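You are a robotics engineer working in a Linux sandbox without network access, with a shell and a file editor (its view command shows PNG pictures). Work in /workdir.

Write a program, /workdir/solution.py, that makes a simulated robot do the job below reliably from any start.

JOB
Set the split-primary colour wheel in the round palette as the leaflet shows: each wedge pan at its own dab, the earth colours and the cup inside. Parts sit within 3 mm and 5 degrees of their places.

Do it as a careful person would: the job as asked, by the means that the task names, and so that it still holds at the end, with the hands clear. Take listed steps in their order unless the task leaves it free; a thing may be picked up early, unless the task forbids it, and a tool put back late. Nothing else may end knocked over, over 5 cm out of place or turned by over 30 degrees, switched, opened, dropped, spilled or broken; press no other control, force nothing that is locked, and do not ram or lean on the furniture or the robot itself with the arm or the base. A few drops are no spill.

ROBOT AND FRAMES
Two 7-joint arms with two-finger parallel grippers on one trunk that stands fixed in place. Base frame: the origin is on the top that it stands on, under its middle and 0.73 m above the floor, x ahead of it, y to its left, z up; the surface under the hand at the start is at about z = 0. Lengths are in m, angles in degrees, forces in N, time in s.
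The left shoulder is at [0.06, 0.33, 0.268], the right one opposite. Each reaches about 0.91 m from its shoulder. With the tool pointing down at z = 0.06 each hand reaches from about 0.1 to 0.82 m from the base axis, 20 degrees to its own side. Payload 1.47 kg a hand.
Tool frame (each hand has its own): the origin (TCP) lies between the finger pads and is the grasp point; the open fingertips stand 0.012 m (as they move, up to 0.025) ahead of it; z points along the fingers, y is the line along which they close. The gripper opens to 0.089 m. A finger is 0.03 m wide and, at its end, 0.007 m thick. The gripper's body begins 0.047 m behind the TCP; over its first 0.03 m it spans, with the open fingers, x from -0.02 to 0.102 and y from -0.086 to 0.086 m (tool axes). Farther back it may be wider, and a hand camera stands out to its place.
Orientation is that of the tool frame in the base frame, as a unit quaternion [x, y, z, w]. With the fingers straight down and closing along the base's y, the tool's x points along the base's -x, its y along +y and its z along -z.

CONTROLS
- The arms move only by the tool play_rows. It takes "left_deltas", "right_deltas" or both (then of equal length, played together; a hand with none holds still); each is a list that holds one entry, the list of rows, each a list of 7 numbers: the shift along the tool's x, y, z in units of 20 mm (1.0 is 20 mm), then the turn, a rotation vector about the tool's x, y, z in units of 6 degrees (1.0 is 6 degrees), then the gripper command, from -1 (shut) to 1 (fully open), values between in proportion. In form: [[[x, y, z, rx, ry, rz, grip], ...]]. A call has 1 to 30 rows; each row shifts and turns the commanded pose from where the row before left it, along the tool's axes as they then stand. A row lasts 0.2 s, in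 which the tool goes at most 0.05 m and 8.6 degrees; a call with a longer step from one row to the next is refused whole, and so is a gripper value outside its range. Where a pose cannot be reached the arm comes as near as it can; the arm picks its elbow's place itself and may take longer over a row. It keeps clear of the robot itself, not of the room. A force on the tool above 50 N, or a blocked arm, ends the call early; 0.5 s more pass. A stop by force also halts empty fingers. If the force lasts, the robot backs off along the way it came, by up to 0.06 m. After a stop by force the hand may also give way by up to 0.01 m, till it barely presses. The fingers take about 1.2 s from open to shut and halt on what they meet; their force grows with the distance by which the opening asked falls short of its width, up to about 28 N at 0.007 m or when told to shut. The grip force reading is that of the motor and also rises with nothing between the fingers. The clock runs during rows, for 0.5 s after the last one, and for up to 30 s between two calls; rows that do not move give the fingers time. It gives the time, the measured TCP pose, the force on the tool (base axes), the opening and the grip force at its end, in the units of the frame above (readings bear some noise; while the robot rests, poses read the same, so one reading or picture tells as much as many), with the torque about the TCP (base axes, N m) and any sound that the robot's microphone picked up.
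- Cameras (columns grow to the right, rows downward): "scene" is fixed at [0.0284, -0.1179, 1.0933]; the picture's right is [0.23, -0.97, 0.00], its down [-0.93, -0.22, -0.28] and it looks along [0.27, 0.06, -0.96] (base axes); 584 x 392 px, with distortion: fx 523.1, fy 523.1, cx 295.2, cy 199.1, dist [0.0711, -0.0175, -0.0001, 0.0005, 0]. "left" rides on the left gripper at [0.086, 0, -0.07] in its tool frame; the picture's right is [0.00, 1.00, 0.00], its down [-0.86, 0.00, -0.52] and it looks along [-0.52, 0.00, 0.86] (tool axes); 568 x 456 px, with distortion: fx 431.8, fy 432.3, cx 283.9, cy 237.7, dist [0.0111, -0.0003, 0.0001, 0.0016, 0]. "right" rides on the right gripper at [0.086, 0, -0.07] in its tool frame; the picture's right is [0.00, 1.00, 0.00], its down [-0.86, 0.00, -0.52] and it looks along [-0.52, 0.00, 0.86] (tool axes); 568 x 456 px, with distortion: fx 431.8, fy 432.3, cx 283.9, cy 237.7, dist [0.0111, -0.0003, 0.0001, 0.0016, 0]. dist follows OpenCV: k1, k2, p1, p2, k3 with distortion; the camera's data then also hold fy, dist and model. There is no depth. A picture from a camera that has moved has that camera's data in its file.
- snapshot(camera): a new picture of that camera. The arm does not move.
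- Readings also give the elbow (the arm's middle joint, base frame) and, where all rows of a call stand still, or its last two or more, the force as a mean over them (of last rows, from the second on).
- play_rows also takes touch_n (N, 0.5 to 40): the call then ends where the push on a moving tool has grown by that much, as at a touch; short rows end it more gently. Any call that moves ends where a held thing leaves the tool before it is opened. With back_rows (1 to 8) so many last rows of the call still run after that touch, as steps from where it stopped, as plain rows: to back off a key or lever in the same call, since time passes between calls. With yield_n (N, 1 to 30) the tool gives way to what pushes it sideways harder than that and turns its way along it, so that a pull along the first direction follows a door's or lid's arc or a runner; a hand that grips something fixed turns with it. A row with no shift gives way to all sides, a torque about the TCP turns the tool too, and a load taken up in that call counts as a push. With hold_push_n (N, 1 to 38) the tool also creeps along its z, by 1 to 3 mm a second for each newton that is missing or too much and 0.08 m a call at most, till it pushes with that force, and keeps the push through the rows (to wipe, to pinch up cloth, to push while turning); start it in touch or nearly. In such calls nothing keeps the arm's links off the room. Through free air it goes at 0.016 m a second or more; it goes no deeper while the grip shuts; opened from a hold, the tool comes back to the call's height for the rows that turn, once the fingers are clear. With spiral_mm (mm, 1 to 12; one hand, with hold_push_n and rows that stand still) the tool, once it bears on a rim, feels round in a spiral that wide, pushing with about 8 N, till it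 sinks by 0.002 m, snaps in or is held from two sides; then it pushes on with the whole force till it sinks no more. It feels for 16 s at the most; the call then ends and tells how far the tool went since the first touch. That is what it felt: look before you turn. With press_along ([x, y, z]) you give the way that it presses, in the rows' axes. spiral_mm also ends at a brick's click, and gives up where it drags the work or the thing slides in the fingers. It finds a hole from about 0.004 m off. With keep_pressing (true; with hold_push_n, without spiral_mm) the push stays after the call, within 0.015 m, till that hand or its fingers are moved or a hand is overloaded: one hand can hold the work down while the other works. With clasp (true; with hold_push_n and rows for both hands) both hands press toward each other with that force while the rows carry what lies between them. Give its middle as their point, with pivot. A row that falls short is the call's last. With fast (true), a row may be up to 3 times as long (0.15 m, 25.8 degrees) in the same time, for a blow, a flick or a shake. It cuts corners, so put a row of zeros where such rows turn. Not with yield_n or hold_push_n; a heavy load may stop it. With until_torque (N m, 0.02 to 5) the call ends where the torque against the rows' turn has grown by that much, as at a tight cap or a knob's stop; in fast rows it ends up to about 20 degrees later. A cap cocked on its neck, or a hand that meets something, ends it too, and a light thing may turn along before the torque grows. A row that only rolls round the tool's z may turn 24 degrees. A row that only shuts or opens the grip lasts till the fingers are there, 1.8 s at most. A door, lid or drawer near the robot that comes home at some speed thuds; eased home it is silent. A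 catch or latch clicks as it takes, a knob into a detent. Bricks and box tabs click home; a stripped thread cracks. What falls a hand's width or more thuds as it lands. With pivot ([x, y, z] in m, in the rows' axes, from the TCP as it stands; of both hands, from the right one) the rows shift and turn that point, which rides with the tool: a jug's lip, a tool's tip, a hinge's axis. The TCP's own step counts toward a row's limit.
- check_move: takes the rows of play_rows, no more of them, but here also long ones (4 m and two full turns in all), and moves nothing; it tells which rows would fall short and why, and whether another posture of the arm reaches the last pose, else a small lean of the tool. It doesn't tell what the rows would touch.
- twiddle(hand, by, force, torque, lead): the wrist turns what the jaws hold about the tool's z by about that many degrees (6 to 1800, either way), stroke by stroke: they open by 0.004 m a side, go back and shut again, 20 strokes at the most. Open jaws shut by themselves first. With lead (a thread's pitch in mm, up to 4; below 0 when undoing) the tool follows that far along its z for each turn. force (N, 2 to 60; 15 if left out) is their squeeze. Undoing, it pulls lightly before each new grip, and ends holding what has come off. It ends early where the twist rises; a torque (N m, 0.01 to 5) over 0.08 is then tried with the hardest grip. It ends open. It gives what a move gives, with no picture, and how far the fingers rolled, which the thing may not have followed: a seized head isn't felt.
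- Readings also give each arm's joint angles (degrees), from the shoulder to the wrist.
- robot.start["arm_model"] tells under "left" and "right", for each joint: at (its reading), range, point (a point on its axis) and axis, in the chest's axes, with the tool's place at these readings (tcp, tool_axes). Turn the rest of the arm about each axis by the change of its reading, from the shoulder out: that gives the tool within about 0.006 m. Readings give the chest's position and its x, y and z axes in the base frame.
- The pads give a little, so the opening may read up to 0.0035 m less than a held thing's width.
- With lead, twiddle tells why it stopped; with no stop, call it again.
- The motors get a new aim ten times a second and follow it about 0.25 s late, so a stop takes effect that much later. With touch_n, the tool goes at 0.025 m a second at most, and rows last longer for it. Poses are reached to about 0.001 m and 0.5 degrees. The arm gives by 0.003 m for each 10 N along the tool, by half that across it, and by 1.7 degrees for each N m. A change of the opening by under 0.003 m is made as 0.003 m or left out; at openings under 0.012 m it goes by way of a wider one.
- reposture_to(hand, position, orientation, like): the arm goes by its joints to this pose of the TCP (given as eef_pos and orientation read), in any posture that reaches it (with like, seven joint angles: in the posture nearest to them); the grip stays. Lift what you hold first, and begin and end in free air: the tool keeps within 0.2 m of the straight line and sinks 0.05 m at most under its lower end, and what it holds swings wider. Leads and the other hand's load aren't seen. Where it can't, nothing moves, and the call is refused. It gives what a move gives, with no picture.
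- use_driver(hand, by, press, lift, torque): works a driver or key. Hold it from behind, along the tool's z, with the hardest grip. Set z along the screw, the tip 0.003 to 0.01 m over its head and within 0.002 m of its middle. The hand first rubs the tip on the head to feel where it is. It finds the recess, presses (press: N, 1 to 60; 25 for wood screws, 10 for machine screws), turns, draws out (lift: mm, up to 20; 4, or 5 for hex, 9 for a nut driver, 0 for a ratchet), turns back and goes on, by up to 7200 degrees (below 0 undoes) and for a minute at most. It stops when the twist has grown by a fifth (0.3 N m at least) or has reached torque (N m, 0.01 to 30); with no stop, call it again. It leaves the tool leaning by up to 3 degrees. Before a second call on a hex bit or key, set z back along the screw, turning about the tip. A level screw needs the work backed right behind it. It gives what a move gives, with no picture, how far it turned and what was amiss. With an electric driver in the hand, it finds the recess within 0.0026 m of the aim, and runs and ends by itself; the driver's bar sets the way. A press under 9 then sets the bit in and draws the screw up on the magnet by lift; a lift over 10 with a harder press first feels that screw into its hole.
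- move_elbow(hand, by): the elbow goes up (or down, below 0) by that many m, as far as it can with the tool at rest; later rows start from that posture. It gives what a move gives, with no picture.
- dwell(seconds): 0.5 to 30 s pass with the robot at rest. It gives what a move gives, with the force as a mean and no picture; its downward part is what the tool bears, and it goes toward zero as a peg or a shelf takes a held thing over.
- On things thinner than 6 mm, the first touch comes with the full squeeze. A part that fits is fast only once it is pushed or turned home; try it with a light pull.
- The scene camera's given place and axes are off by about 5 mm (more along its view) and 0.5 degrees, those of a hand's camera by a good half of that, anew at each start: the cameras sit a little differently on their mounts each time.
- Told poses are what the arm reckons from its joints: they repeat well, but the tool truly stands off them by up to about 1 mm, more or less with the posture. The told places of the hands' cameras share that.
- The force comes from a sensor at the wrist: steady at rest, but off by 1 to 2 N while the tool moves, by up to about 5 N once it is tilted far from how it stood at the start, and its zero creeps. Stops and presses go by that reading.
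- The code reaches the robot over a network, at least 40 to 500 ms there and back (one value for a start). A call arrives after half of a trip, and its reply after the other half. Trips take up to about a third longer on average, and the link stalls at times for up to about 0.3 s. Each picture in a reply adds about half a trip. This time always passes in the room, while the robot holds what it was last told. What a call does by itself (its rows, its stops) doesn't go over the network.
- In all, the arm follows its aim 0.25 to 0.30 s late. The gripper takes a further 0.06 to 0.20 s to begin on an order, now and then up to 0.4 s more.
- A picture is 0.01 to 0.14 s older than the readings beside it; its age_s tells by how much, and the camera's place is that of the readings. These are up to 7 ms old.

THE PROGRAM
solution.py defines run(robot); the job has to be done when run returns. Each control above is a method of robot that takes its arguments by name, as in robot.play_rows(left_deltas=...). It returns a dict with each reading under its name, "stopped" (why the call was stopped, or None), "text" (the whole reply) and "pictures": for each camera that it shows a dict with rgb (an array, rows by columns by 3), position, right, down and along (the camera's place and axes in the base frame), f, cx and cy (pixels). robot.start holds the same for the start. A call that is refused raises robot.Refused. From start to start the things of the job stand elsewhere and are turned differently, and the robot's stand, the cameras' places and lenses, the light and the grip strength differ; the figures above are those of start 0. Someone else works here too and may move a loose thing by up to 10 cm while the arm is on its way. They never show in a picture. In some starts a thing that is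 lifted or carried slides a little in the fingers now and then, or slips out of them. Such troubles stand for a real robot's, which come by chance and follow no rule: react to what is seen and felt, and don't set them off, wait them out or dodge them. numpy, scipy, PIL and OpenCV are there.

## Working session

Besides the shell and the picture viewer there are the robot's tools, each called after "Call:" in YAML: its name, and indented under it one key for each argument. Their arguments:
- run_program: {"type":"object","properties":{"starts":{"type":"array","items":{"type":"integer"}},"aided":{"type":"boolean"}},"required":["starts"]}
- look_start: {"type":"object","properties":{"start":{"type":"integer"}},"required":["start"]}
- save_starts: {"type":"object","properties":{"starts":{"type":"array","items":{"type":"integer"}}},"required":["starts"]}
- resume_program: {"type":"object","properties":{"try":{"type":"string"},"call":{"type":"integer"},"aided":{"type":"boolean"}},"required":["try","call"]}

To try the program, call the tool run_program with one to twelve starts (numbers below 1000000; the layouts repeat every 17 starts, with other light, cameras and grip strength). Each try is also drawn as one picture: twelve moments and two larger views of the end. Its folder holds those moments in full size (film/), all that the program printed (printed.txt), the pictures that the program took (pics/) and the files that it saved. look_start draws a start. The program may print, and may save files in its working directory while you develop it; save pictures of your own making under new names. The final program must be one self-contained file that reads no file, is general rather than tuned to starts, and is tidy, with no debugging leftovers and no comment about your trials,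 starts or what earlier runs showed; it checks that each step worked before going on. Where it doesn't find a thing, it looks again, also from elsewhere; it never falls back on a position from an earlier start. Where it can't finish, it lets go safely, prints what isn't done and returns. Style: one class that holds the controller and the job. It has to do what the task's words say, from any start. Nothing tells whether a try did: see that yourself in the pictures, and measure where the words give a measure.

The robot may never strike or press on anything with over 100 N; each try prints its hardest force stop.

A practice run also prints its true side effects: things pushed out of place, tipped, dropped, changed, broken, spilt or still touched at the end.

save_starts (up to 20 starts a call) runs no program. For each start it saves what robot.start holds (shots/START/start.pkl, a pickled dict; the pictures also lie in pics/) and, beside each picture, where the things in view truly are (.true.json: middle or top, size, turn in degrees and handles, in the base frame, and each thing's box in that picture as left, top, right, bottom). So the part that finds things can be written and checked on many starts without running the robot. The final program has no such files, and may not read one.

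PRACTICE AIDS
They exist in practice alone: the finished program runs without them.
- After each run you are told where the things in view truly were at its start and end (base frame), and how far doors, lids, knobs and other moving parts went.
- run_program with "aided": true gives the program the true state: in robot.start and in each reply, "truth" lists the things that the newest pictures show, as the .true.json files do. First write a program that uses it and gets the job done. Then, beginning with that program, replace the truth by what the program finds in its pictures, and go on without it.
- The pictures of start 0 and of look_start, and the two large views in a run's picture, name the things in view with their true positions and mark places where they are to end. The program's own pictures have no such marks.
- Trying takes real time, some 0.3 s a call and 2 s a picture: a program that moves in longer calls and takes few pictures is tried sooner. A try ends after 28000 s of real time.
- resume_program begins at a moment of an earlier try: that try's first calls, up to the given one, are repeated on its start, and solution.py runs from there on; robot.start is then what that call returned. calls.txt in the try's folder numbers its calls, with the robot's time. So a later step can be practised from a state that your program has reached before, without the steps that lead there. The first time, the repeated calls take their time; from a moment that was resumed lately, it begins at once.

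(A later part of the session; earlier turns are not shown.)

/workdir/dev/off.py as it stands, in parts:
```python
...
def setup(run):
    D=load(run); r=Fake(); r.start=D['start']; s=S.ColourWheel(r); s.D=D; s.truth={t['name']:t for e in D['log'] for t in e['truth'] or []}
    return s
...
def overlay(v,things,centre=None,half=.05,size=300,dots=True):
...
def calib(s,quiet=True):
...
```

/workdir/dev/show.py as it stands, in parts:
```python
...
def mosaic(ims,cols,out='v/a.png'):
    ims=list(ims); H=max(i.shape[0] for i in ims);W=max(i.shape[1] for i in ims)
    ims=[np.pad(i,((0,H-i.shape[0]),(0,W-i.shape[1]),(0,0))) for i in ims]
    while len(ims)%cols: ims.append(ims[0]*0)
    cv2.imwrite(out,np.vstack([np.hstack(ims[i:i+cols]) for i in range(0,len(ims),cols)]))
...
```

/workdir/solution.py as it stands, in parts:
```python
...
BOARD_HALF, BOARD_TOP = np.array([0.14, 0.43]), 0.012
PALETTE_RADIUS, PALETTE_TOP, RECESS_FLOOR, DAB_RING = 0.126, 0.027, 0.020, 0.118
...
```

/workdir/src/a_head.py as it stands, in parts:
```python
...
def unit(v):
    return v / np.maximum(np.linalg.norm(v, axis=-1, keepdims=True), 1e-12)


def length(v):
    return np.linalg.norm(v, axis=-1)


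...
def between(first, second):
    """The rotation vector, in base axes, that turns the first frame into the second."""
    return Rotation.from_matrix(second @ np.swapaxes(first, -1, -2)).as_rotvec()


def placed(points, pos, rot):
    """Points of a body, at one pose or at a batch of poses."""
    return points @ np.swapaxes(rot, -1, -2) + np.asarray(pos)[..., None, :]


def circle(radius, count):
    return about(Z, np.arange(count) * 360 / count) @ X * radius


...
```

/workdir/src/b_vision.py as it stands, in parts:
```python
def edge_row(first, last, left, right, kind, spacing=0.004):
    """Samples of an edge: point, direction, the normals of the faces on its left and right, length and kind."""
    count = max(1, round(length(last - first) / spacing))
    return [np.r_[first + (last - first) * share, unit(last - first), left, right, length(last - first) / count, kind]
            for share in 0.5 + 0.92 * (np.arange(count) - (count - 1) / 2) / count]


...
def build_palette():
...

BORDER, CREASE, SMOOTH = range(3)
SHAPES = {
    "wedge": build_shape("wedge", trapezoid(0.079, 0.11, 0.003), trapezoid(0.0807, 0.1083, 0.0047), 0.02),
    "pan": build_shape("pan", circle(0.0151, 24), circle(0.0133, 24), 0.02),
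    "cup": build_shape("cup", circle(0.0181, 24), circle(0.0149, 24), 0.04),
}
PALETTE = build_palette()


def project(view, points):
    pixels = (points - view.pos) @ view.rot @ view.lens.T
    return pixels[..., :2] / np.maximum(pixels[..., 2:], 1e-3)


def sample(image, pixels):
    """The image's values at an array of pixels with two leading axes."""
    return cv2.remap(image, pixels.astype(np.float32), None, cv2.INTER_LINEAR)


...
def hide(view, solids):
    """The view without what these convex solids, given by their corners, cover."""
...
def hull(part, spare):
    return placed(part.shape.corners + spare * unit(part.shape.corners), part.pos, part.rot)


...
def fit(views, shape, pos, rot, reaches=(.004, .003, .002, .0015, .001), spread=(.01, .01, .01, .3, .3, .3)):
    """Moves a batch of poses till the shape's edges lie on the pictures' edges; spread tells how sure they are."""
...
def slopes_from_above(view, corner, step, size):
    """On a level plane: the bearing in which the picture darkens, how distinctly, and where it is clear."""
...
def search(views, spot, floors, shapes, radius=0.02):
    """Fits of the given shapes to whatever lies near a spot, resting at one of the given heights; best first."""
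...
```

```bash
cd /workdir && python - <<'E'
p='src/b_vision.py'; s=open(p).read()
s=s.replace('''BORDER, CREASE, SMOOTH = range(3)''','''def build_leaflet():
    """The leaflet on its stand, about the middle of its lower edge."""
    sheet = np.array([(.135, .21, .265), (0, .21, 0), (0, -.21, 0), (.135, -.21, .265)])
    face = unit(np.cross(sheet[1] - sheet[0], sheet[2] - sheet[1]))
    rows = [row for first, last in zip(sheet, sheet[1:]) for row in edge_row(first, last, face, face, CREASE, 0.01)]
    return Record(kind="leaflet", edges=np.array(rows), corners=np.vstack([sheet, (.195, .21, 0), (.195, -.21, 0)]),
                  planes=np.array([(*face, .006), (0, 0, 1, .27), (0, 1, 0, .216), (0, -1, 0, .216)]))


BORDER, CREASE, SMOOTH = range(3)''').replace('PALETTE = build_palette()\n','PALETTE, LEAFLET = build_palette(), build_leaflet()\n')
s+='''
def corner_map(views, corner, step, size):
    """On a level plane, how strongly the views show edges of more than one direction: where things may lie."""
    total, count = 0, 0.3
    for view in views:
        bearing, strength, clear = slopes_from_above(view, corner, step, size)
        every, *aligned = (cv2.GaussianBlur(strength ** 3 * part, (0, 0), 0.012 / step)
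                           for part in (1, np.cos(2 * bearing), np.sin(2 * bearing)))
        total, count = total + (every - np.hypot(*aligned)) * clear, count + clear
    return total / count

'''
open(p,'w').write(s)
E
cat >> src/d_see.py <<'E'

    def find_leaflet(self, views):
        spots = np.array([(ahead, aside, 0) for ahead in (0.158, 0.168, 0.178) for aside in np.arange(-0.2, 0.2, 0.008)])
        best = max(fit(views, LEAFLET, placed(spots, self.board.pos, self.board.rot),
                       np.tile(self.board.rot, (len(spots), 1, 1)), (.006, .005, .003, .002),
                       (.01, .01, .0002, .001, .02, .03)), key=lambda found: found.quality)
        return best if best.quality > 0.3 else None

    # ---- finding the parts

    def ground(self, points):
        """The height of the bench, the board or the palette under some points."""
        on_board = (abs((points - self.board.pos) @ self.board.rot)[..., :2] < BOARD_HALF).all(-1)
        return np.where(length((points - self.palette.pos)[..., :2]) < PALETTE_RADIUS, PALETTE_TOP, on_board * BOARD_TOP)

    def uncluttered(self, views, but=None):
        """The views without the leaflet and the parts that are known."""
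        solids = [hull(thing, 0.003) for thing in self.parts + [self.leaflet] if thing not in (None, but)]
        return [hide(view, solids) for view in views]

    def best_views(self, views, spot, count=3):
        """The views that show a spot best, from different sides."""
        ring = (spot + np.vstack([circle(0.03, 12), circle(0.012, 6)]))[None]
        worth = np.array([sample(view.clear, project(view, ring)).mean() ** 2 * (view.pos - spot)[2]
                          / length(view.pos - spot) ** 2 for view in views])
        rays, chosen = unit(np.array([view.pos for view in views]) - spot), []
        while len(chosen) < count and worth.max() > 0.1:
            chosen.append(worth.argmax())
            worth *= np.minimum(1, 2 * length(rays - rays[chosen[-1]]))
        return [views[k] for k in chosen]

    def recognise(self, views, spot, shapes, radius=0.02):
        """The part that the views show near a spot, or None."""
        views = self.best_views(views, spot)
        if not views:
            return None
        floors = np.unique(self.ground(spot + circle(radius + 0.02, 12)))
        self.fits = search(views, spot, floors, shapes, radius); self.used = views
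        return self.fits[0]
E
cat > t2.py <<'E'
from dev.off import *
ims=[];maps=[]
for run in RUNS[int(sys.argv[1]):int(sys.argv[2])]:
    s=setup(run); calib(s); t0=time.time()
    V=[view(s,i) for i,e in enumerate(s.D['log']) if e['tag'] in('home','pal','survey')]
    l=s.leaflet=s.find_leaflet(V); print(run,'leaflet',l.quality.round(2),l.pos-s.board.pos,np.degrees(S.between(np.eye(3),l.rot)),round(time.time()-t0,1))
    V=[S.hide(v,[np.vstack([s.palette.pos+S.circle(.129,32)-z*S.Z for z in(0,.015)])]) for v in s.uncluttered(V)]
    corner=s.board.pos+(-.3,-.62,.022); M=S.corner_map(V,corner,.002,(315,620)); maps.append(cv2.applyColorMap((M*1500).clip(0,255).astype('u1'),2))
    for k in range(22):
        ij=np.unravel_index(M.argmax(),M.shape); val=M.max(); spot=corner+np.r_[ij,0]*.002
        f=s.recognise(V,spot,S.SHAPES.values()); cv2.circle(M,(int(ij[1]),int(ij[0])),12,0,-1)
        if f is None: continue
        n,t=min(s.truth.items(),key=lambda a:S.length(a[1]['centre']-spot)); d=S.length(t['centre']-f.pos)*1e3; tilt=np.degrees(np.arccos(f.rot[2,2]))
        real=S.length(t['centre']-spot)<.03
        if d>2 or abs(tilt-t['tilt'])>3 or t['tilt']>3 or f.quality<.55:
            print('  ',k,n[:14] if real else '-',f'seed {val:.3f} {f.shape.kind} q {f.quality:.2f} s {f.score*1e3:.0f} d {d:.1f} tilt {tilt:.0f}/{t["tilt"]}')
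            if real: ims+=[overlay(v,[f],spot,size=190) for v in (s.used*3)[:3]]
        if f.quality>.35: cv2.fillConvexPoly(M,cv2.convexHull(((S.hull(f,.016)-corner)[:,1::-1]/.002).astype('i4')),0); V=[S.hide(v,[S.hull(f,.003)]) for v in V]
    print(time.time()-t0)
mosaic(ims,9); mosaic(maps,2,'v/b.png')
E
sed -i 's/if thing not in (None, but)\]/if thing and thing is not but]/' src/d_see.py; python t2.py 0 8
```

```text
007_start0 leaflet 0.65 [0.178 0.009 0.   ] [-0.006  0.149  1.533] 7.0
   3 - seed 0.458 wedge q 0.36 s 19 d 16.3 tilt 30/28
   4 red sienna rou seed 0.457 pan q 0.47 s 20 d 1.8 tilt 86/90
   5 - seed 0.440 pan q 0.43 s 15 d 226.7 tilt 37/0
   7 - seed 0.407 wedge q 0.37 s 16 d 11.0 tilt 173/0
   8 - seed 0.401 wedge q 0.35 s 11 d 15.1 tilt 172/0
   9 steel dipper c seed 0.399 cup q 0.49 s 36 d 1.1 tilt 3/0
   10 gamboge wedge  seed 0.394 wedge q 0.49 s 62 d 3.5 tilt 7/0
   11 - seed 0.394 wedge q 0.51 s 79 d 0.9 tilt 4/0
   12 - seed 0.381 pan q 0.31 s 1 d 23.5 tilt 92/28
   13 - seed 0.376 pan q 0.30 s 0 d 16.4 tilt 3/0
   14 - seed 0.376 wedge q 0.52 s 87 d 0.7 tilt 4/0
   15 - seed 0.372 wedge q 0.36 s 14 d 14.1 tilt 172/0
   18 lemon yellow w seed 0.349 wedge q 0.64 s 79 d 0.4 tilt 178/0
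   20 - seed 0.310 pan q 0.00 s 0 d 2.1 tilt 0/0
   21 - seed 0.294 pan q 0.26 s -1 d 20.3 tilt 178/0
16.930729389190674
007_start6 leaflet 0.66 [ 0.17  -0.077 -0.   ] [-0.011  0.953 -0.347] 6.7
   0 sap green roun seed 0.516 pan q 0.61 s 44 d 1.5 tilt 91/90
   1 raw umber roun seed 0.465 pan q 0.53 s 43 d 1.6 tilt 1/0
   4 indigo round p seed 0.440 pan q 0.50 s 39 d 1.6 tilt 3/0
   5 - seed 0.411 wedge q 0.45 s 32 d 9.1 tilt 173/0
   8 - seed 0.393 wedge q 0.53 s 90 d 0.9 tilt 2/0
   9 - seed 0.389 wedge q 0.43 s 24 d 10.0 tilt 173/0
   10 - seed 0.375 pan q 0.30 s 1 d 23.5 tilt 90/0
   12 ultramarine we seed 0.360 wedge q 0.37 s 28 d 4.0 tilt 1/0
   14 gamboge wedge  seed 0.346 wedge q 0.50 s 43 d 2.3 tilt 176/0
   15 - seed 0.343 wedge q 0.40 s 15 d 33.9 tilt 106/0
   17 - seed 0.334 wedge q 0.39 s 21 d 11.8 tilt 176/0
   18 mixed violet w seed 0.317 wedge q 0.30 s 1 d 57.9 tilt 176/0
   19 - seed 0.317 wedge q 0.38 s 15 d 52.5 tilt 100/0
   20 - seed 0.308 wedge q 0.30 s 0 d 57.8 tilt 177/0
   21 red sienna rou seed 0.305 wedge q 0.24 s -5 d 19.0 tilt 89/0
15.374291181564331
008_start1 leaflet 0.64 [ 0.175 -0.073 -0.   ] [-0.003  0.911 -0.129] 6.9
   0 sap green roun seed 0.532 pan q 0.62 s 42 d 1.2 tilt 91/90
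   1 raw umber roun seed 0.507 pan q 0.49 s 37 d 1.5 tilt 3/0
   2 red sienna rou seed 0.489 pan q 0.47 s 24 d 1.7 tilt 85/90
   3 - seed 0.482 wedge q 0.53 s 51 d 2.7 tilt 174/0
   4 indigo round p seed 0.456 pan q 0.45 s 30 d 0.6 tilt 1/0
   6 yellow ochre r seed 0.448 pan q 0.54 s 48 d 1.6 tilt 2/0
   7 - seed 0.428 wedge q 0.43 s 50 d 12.4 tilt 1/0
   8 - seed 0.403 wedge q 0.41 s 39 d 15.3 tilt 1/0
   9 - seed 0.396 wedge q 0.49 s 67 d 2.0 tilt 17/18
   10 - seed 0.395 wedge q 0.37 s 25 d 13.8 tilt 4/0
   11 - seed 0.381 wedge q 0.37 s 28 d 12.4 tilt 1/0
   12 yellow ochre r seed 0.359 pan q 0.00 s 0 d 4.5 tilt 0/0
   13 - seed 0.357 cup q 0.23 s -6 d 8.7 tilt 89/0
   14 - seed 0.353 wedge q 0.48 s 57 d 2.9 tilt 6/0
   15 mixed green we seed 0.348 wedge q 0.49 s 77 d 0.7 tilt 1/0
   17 ultramarine we seed 0.337 wedge q 0.37 s 18 d 7.7 tilt 175/0
   18 - seed 0.327 wedge q 0.38 s 15 d 35.9 tilt 100/0
   19 - seed 0.326 wedge q 0.30 s 1 d 22.8 tilt 164/90
   20 - seed 0.325 pan q 0.43 s 9 d 22.2 tilt 92/0
   21 - seed 0.323 pan q 0.28 s -1 d 94.1 tilt 103/0
16.120778799057007
008_start2 leaflet 0.6 [ 0.169 -0.021 -0.   ] [ 0.004 -0.478  2.029] 6.7
   1 sap green roun seed 0.483 pan q 0.61 s 62 d 1.3 tilt 3/0
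   2 indigo round p seed 0.470 pan q 0.41 s 15 d 4.2 tilt 85/90
   3 - seed 0.457 wedge q 0.46 s 64 d 5.8 tilt 2/0
   4 yellow ochre r seed 0.455 pan q 0.43 s 25 d 2.2 tilt 1/0
   6 raw umber roun seed 0.430 pan q 0.40 s 10 d 2.9 tilt 89/90
   7 - seed 0.416 wedge q 0.36 s 13 d 7.2 tilt 171/0
   8 - seed 0.412 wedge q 0.29 s -2 d 20.7 tilt 92/0
   9 - seed 0.393 wedge q 0.37 s 18 d 12.6 tilt 175/0
   10 - seed 0.388 wedge q 0.44 s 57 d 5.7 tilt 0/0
   11 - seed 0.377 pan q 0.00 s 0 d 21.9 tilt nan/0
   12 steel dipper c seed 0.373 cup q 0.55 s 33 d 1.2 tilt 4/0
   13 gamboge wedge  seed 0.364 wedge q 0.56 s 90 d 2.7 tilt 2/0
   15 - seed 0.355 wedge q 0.34 s 16 d 13.7 tilt 1/0
   18 - seed 0.335 wedge q 0.39 s 21 d 16.1 tilt 171/0
   19 - seed 0.311 pan q 0.41 s 7 d 17.0 tilt 36/0
   20 - seed 0.297 cup q 0.22 s -2 d 17.3 tilt 178/0
   21 - seed 0.291 pan q 0.12 s -4 d 12.1 tilt 4/90
15.61876368522644
008_start8 leaflet 0.66 [ 0.173 -0.002  0.   ] [0.004 0.356 0.394] 6.5
   2 raw umber roun seed 0.486 pan q 0.43 s 19 d 1.0 tilt 37/36
   6 - seed 0.419 wedge q 0.41 s 46 d 9.8 tilt 1/0
   7 - seed 0.413 wedge q 0.42 s 49 d 6.1 tilt 2/0
   8 steel dipper c seed 0.403 cup q 0.48 s 35 d 1.1 tilt 3/0
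   9 - seed 0.388 wedge q 0.39 s 34 d 10.2 tilt 1/0
   10 - seed 0.387 wedge q 0.31 s 4 d 33.9 tilt 26/22
   12 - seed 0.379 wedge q 0.39 s 24 d 21.0 tilt 25/22
   13 - seed 0.361 wedge q 0.35 s 11 d 14.4 tilt 178/0
   15 - seed 0.357 wedge q 0.34 s 5 d 237.9 tilt 91/0
   16 lemon yellow w seed 0.355 wedge q 0.62 s 75 d 1.3 tilt 178/0
   19 - seed 0.317 pan q 0.17 s -6 d 15.1 tilt 91/0
   20 - seed 0.314 cup q 0.29 s -1 d 133.8 tilt 100/0
   21 - seed 0.294 pan q 0.13 s -4 d 10.6 tilt 91/0
15.443145275115967
008_start10 leaflet 0.7 [ 0.177  0.04  -0.   ] [0.006 0.499 0.172] 6.7
   1 steel dipper c seed 0.479 cup q 0.44 s 26 d 1.2 tilt 4/0
   2 sap green roun seed 0.471 pan q 0.54 s 47 d 1.4 tilt 1/0
   3 - seed 0.467 wedge q 0.42 s 49 d 8.3 tilt 2/0
   7 - seed 0.427 pan q 0.40 s 5 d 23.0 tilt 97/0
   8 phthalo blue w seed 0.397 wedge q 0.59 s 59 d 3.0 tilt 29/30
   10 permanent rose seed 0.371 wedge q 0.53 s 90 d 1.1 tilt 18/18
   12 - seed 0.358 cup q 0.34 s 3 d 17.0 tilt 91/18
   13 - seed 0.354 wedge q 0.32 s 6 d 12.3 tilt 2/0
   15 - seed 0.345 wedge q 0.31 s 4 d 7.0 tilt 28/27
   16 - seed 0.339 cup q 0.29 s -0 d 37.5 tilt 42/18
   17 red sienna rou seed 0.339 pan q 0.25 s -2 d 14.7 tilt 90/0
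   20 - seed 0.319 wedge q 0.38 s 31 d 11.5 tilt 1/0
   21 - seed 0.309 cup q 0.18 s -5 d 17.1 tilt 97/0
16.649901151657104
008_start11 leaflet 0.66 [ 0.167 -0.    -0.   ] [ 0.002  0.913 -0.048] 6.3
   0 red sienna rou seed 0.508 pan q 0.48 s 36 d 0.5 tilt 1/0
   1 sap green roun seed 0.506 pan q 0.55 s 49 d 0.6 tilt 4/0
   4 - seed 0.434 wedge q 0.44 s 57 d 9.0 tilt 0/0
   5 - seed 0.427 wedge q 0.29 s -1 d 10.8 tilt 89/0
   6 - seed 0.399 wedge q 0.50 s 66 d 1.2 tilt 17/15
   7 - seed 0.398 wedge q 0.41 s 41 d 4.9 tilt 10/0
   8 - seed 0.390 wedge q 0.34 s 11 d 11.5 tilt 95/0
   9 steel dipper c seed 0.386 cup q 0.38 s 11 d 0.9 tilt 88/90
   12 - seed 0.366 wedge q 0.33 s 13 d 7.7 tilt 7/0
   16 - seed 0.338 wedge q 0.37 s 17 d 86.3 tilt 100/0
   17 - seed 0.336 wedge q 0.33 s 8 d 12.3 tilt 176/0
   18 lemon yellow w seed 0.333 wedge q 0.50 s 82 d 0.6 tilt 1/0
   19 - seed 0.329 cup q 0.36 s 5 d 165.1 tilt 85/15
   20 - seed 0.327 pan q 0.47 s 4 d 24.8 tilt 92/0
15.927582740783691
008_start13 leaflet 0.59 [ 0.171  0.025 -0.   ] [ 0.006 -0.353  0.098] 6.6
   1 sap green roun seed 0.518 pan q 0.54 s 34 d 0.4 tilt 91/90
   3 indigo round p seed 0.449 pan q 0.50 s 37 d 1.3 tilt 29/31
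   4 raw umber roun seed 0.448 pan q 0.40 s 17 d 1.8 tilt 35/33
   7 ultramarine we seed 0.374 wedge q 0.34 s 15 d 7.8 tilt 3/0
   8 mixed orange w seed 0.367 wedge q 0.55 s 94 d 0.7 tilt 16/16
   10 - seed 0.360 wedge q 0.33 s 4 d 206.3 tilt 90/16
   12 - seed 0.347 wedge q 0.47 s 56 d 4.5 tilt 12/0
   13 - seed 0.346 wedge q 0.39 s 36 d 8.0 tilt 0/0
   14 - seed 0.341 cup q 0.21 s -4 d 25.9 tilt 90/0
   15 gamboge wedge  seed 0.328 wedge q 0.44 s 53 d 2.6 tilt 5/0
   16 - seed 0.322 wedge q 0.33 s 6 d 86.4 tilt 89/33
   17 steel dipper c seed 0.321 pan q 0.20 s -1 d 17.5 tilt 90/0
   18 cool grey roun seed 0.313 pan q 0.53 s 46 d 1.2 tilt 2/0
   19 - seed 0.311 wedge q 0.59 s 117 d 2.1 tilt 4/0
   20 - seed 0.303 cup q 0.26 s -2 d 31.0 tilt 84/0
   21 - seed 0.301 pan q 0.33 s 1 d 19.0 tilt 58/0
16.52583932876587/workdir/t2.py:13: RuntimeWarning: invalid value encountered in arccos
  n,t=min(s.truth.items(),key=lambda a:S.length(a[1]['centre']-spot)); d=S.length(t['centre']-f.pos)*1e3; tilt=np.degrees(np.arccos(f.rot[2,2]))
```

View /workdir/v/a.png

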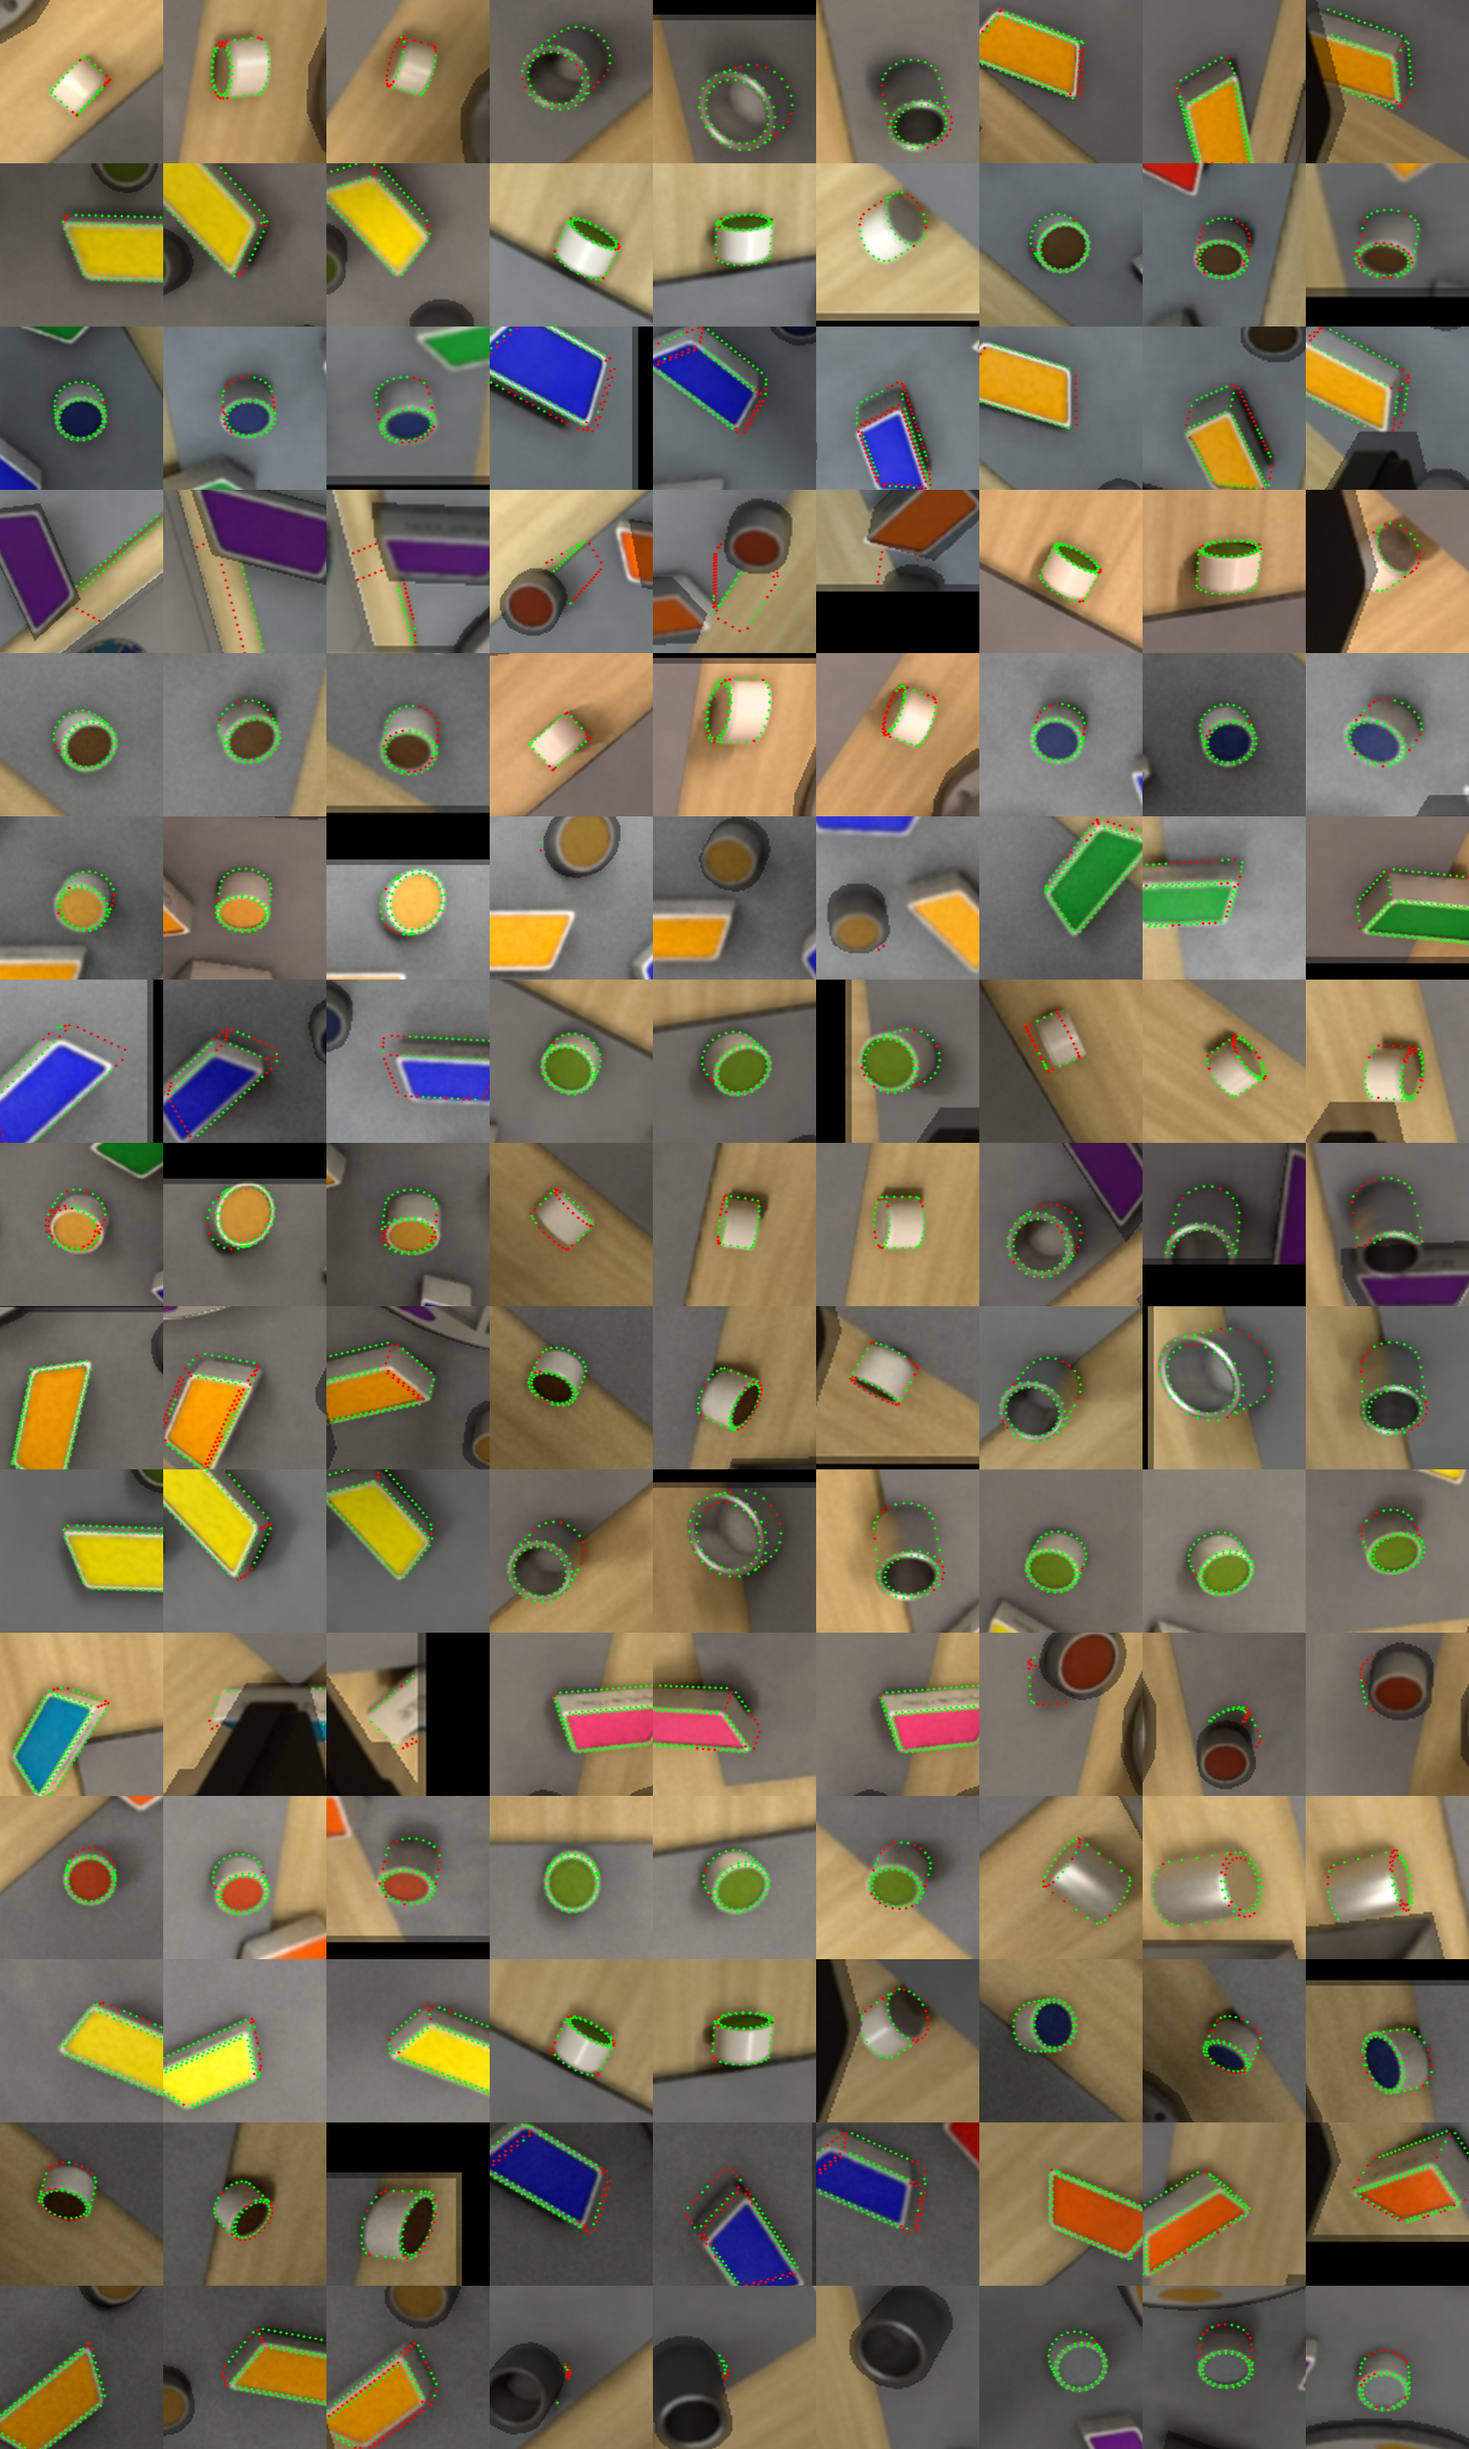

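```bash
cd /workdir && cat > t3.py <<'E'
from dev.off import *
ims=[]
for run,name,kind in (('007_start6','sap green','pan'),('008_start2','indigo','pan'),('008_start10','mixed green','wedge'),('008_start11','steel','cup'),('008_start11','mixed green','wedge')):
    s=setup(run); calib(s)
    V=[view(s,i) for i,e in enumerate(s.D['log']) if e['tag'].startswith('close '+name)]
    t=s.truth[V[0].tag[6:]]; c=np.array(t['centre'])
    f=s.recognise(V,c,[S.SHAPES[kind]]); print(name,f.quality,(f.pos-c)*1e3,f.rot[:,2],[(round(g.score*1e3),(g.rot[:,2]@f.rot[:,2]).round(1).item()) for g in s.fits[:7]])
    ims+=[overlay(v,[f],c,.045 if kind=='wedge' else .026 if kind=='pan' else .035,340) for v in V]
mosaic(ims,5)
E
python t3.py
```

```text
sap green 0.5212970401884846 [-0.606 -0.956 -0.474] [-0.046 -0.999 -0.01 ] [(27, 1.0), (27, 1.0), (25, -1.0), (0, -0.0), (-10, 0.1), (-22, 0.0), (-35, 0.0)]
indigo 0.46430207137563123 [ 0.082  0.416 -1.157] [-1.    -0.015 -0.001] [(20, 1.0), (20, 1.0), (20, -1.0), (-8, -0.0), (-11, -0.2), (-28, -0.0), (-33, 0.2)]
mixed green 0.7332142997574649 [ 0.321 -0.196  0.284] [-0.461 -0.006  0.887] [(157, 1.0), (150, 1.0), (150, 1.0), (92, 1.0), (44, 0.9), (31, -1.0), (26, -0.9)]
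steel 0.427103052270482 [ 0.312 -0.027  0.473] [0.985 0.169 0.028] [(11, 1.0), (6, -1.0), (5, -1.0), (-10, -0.1), (-32, -0.0)]
mixed green 0.5990544694929193 [-0.021 -0.106 -0.962] [-0.999  0.049  0.011] [(59, 1.0), (59, -1.0), (58, -1.0), (16, 0.1), (15, 0.0), (2, -0.0), (-24, -0.0)]
```

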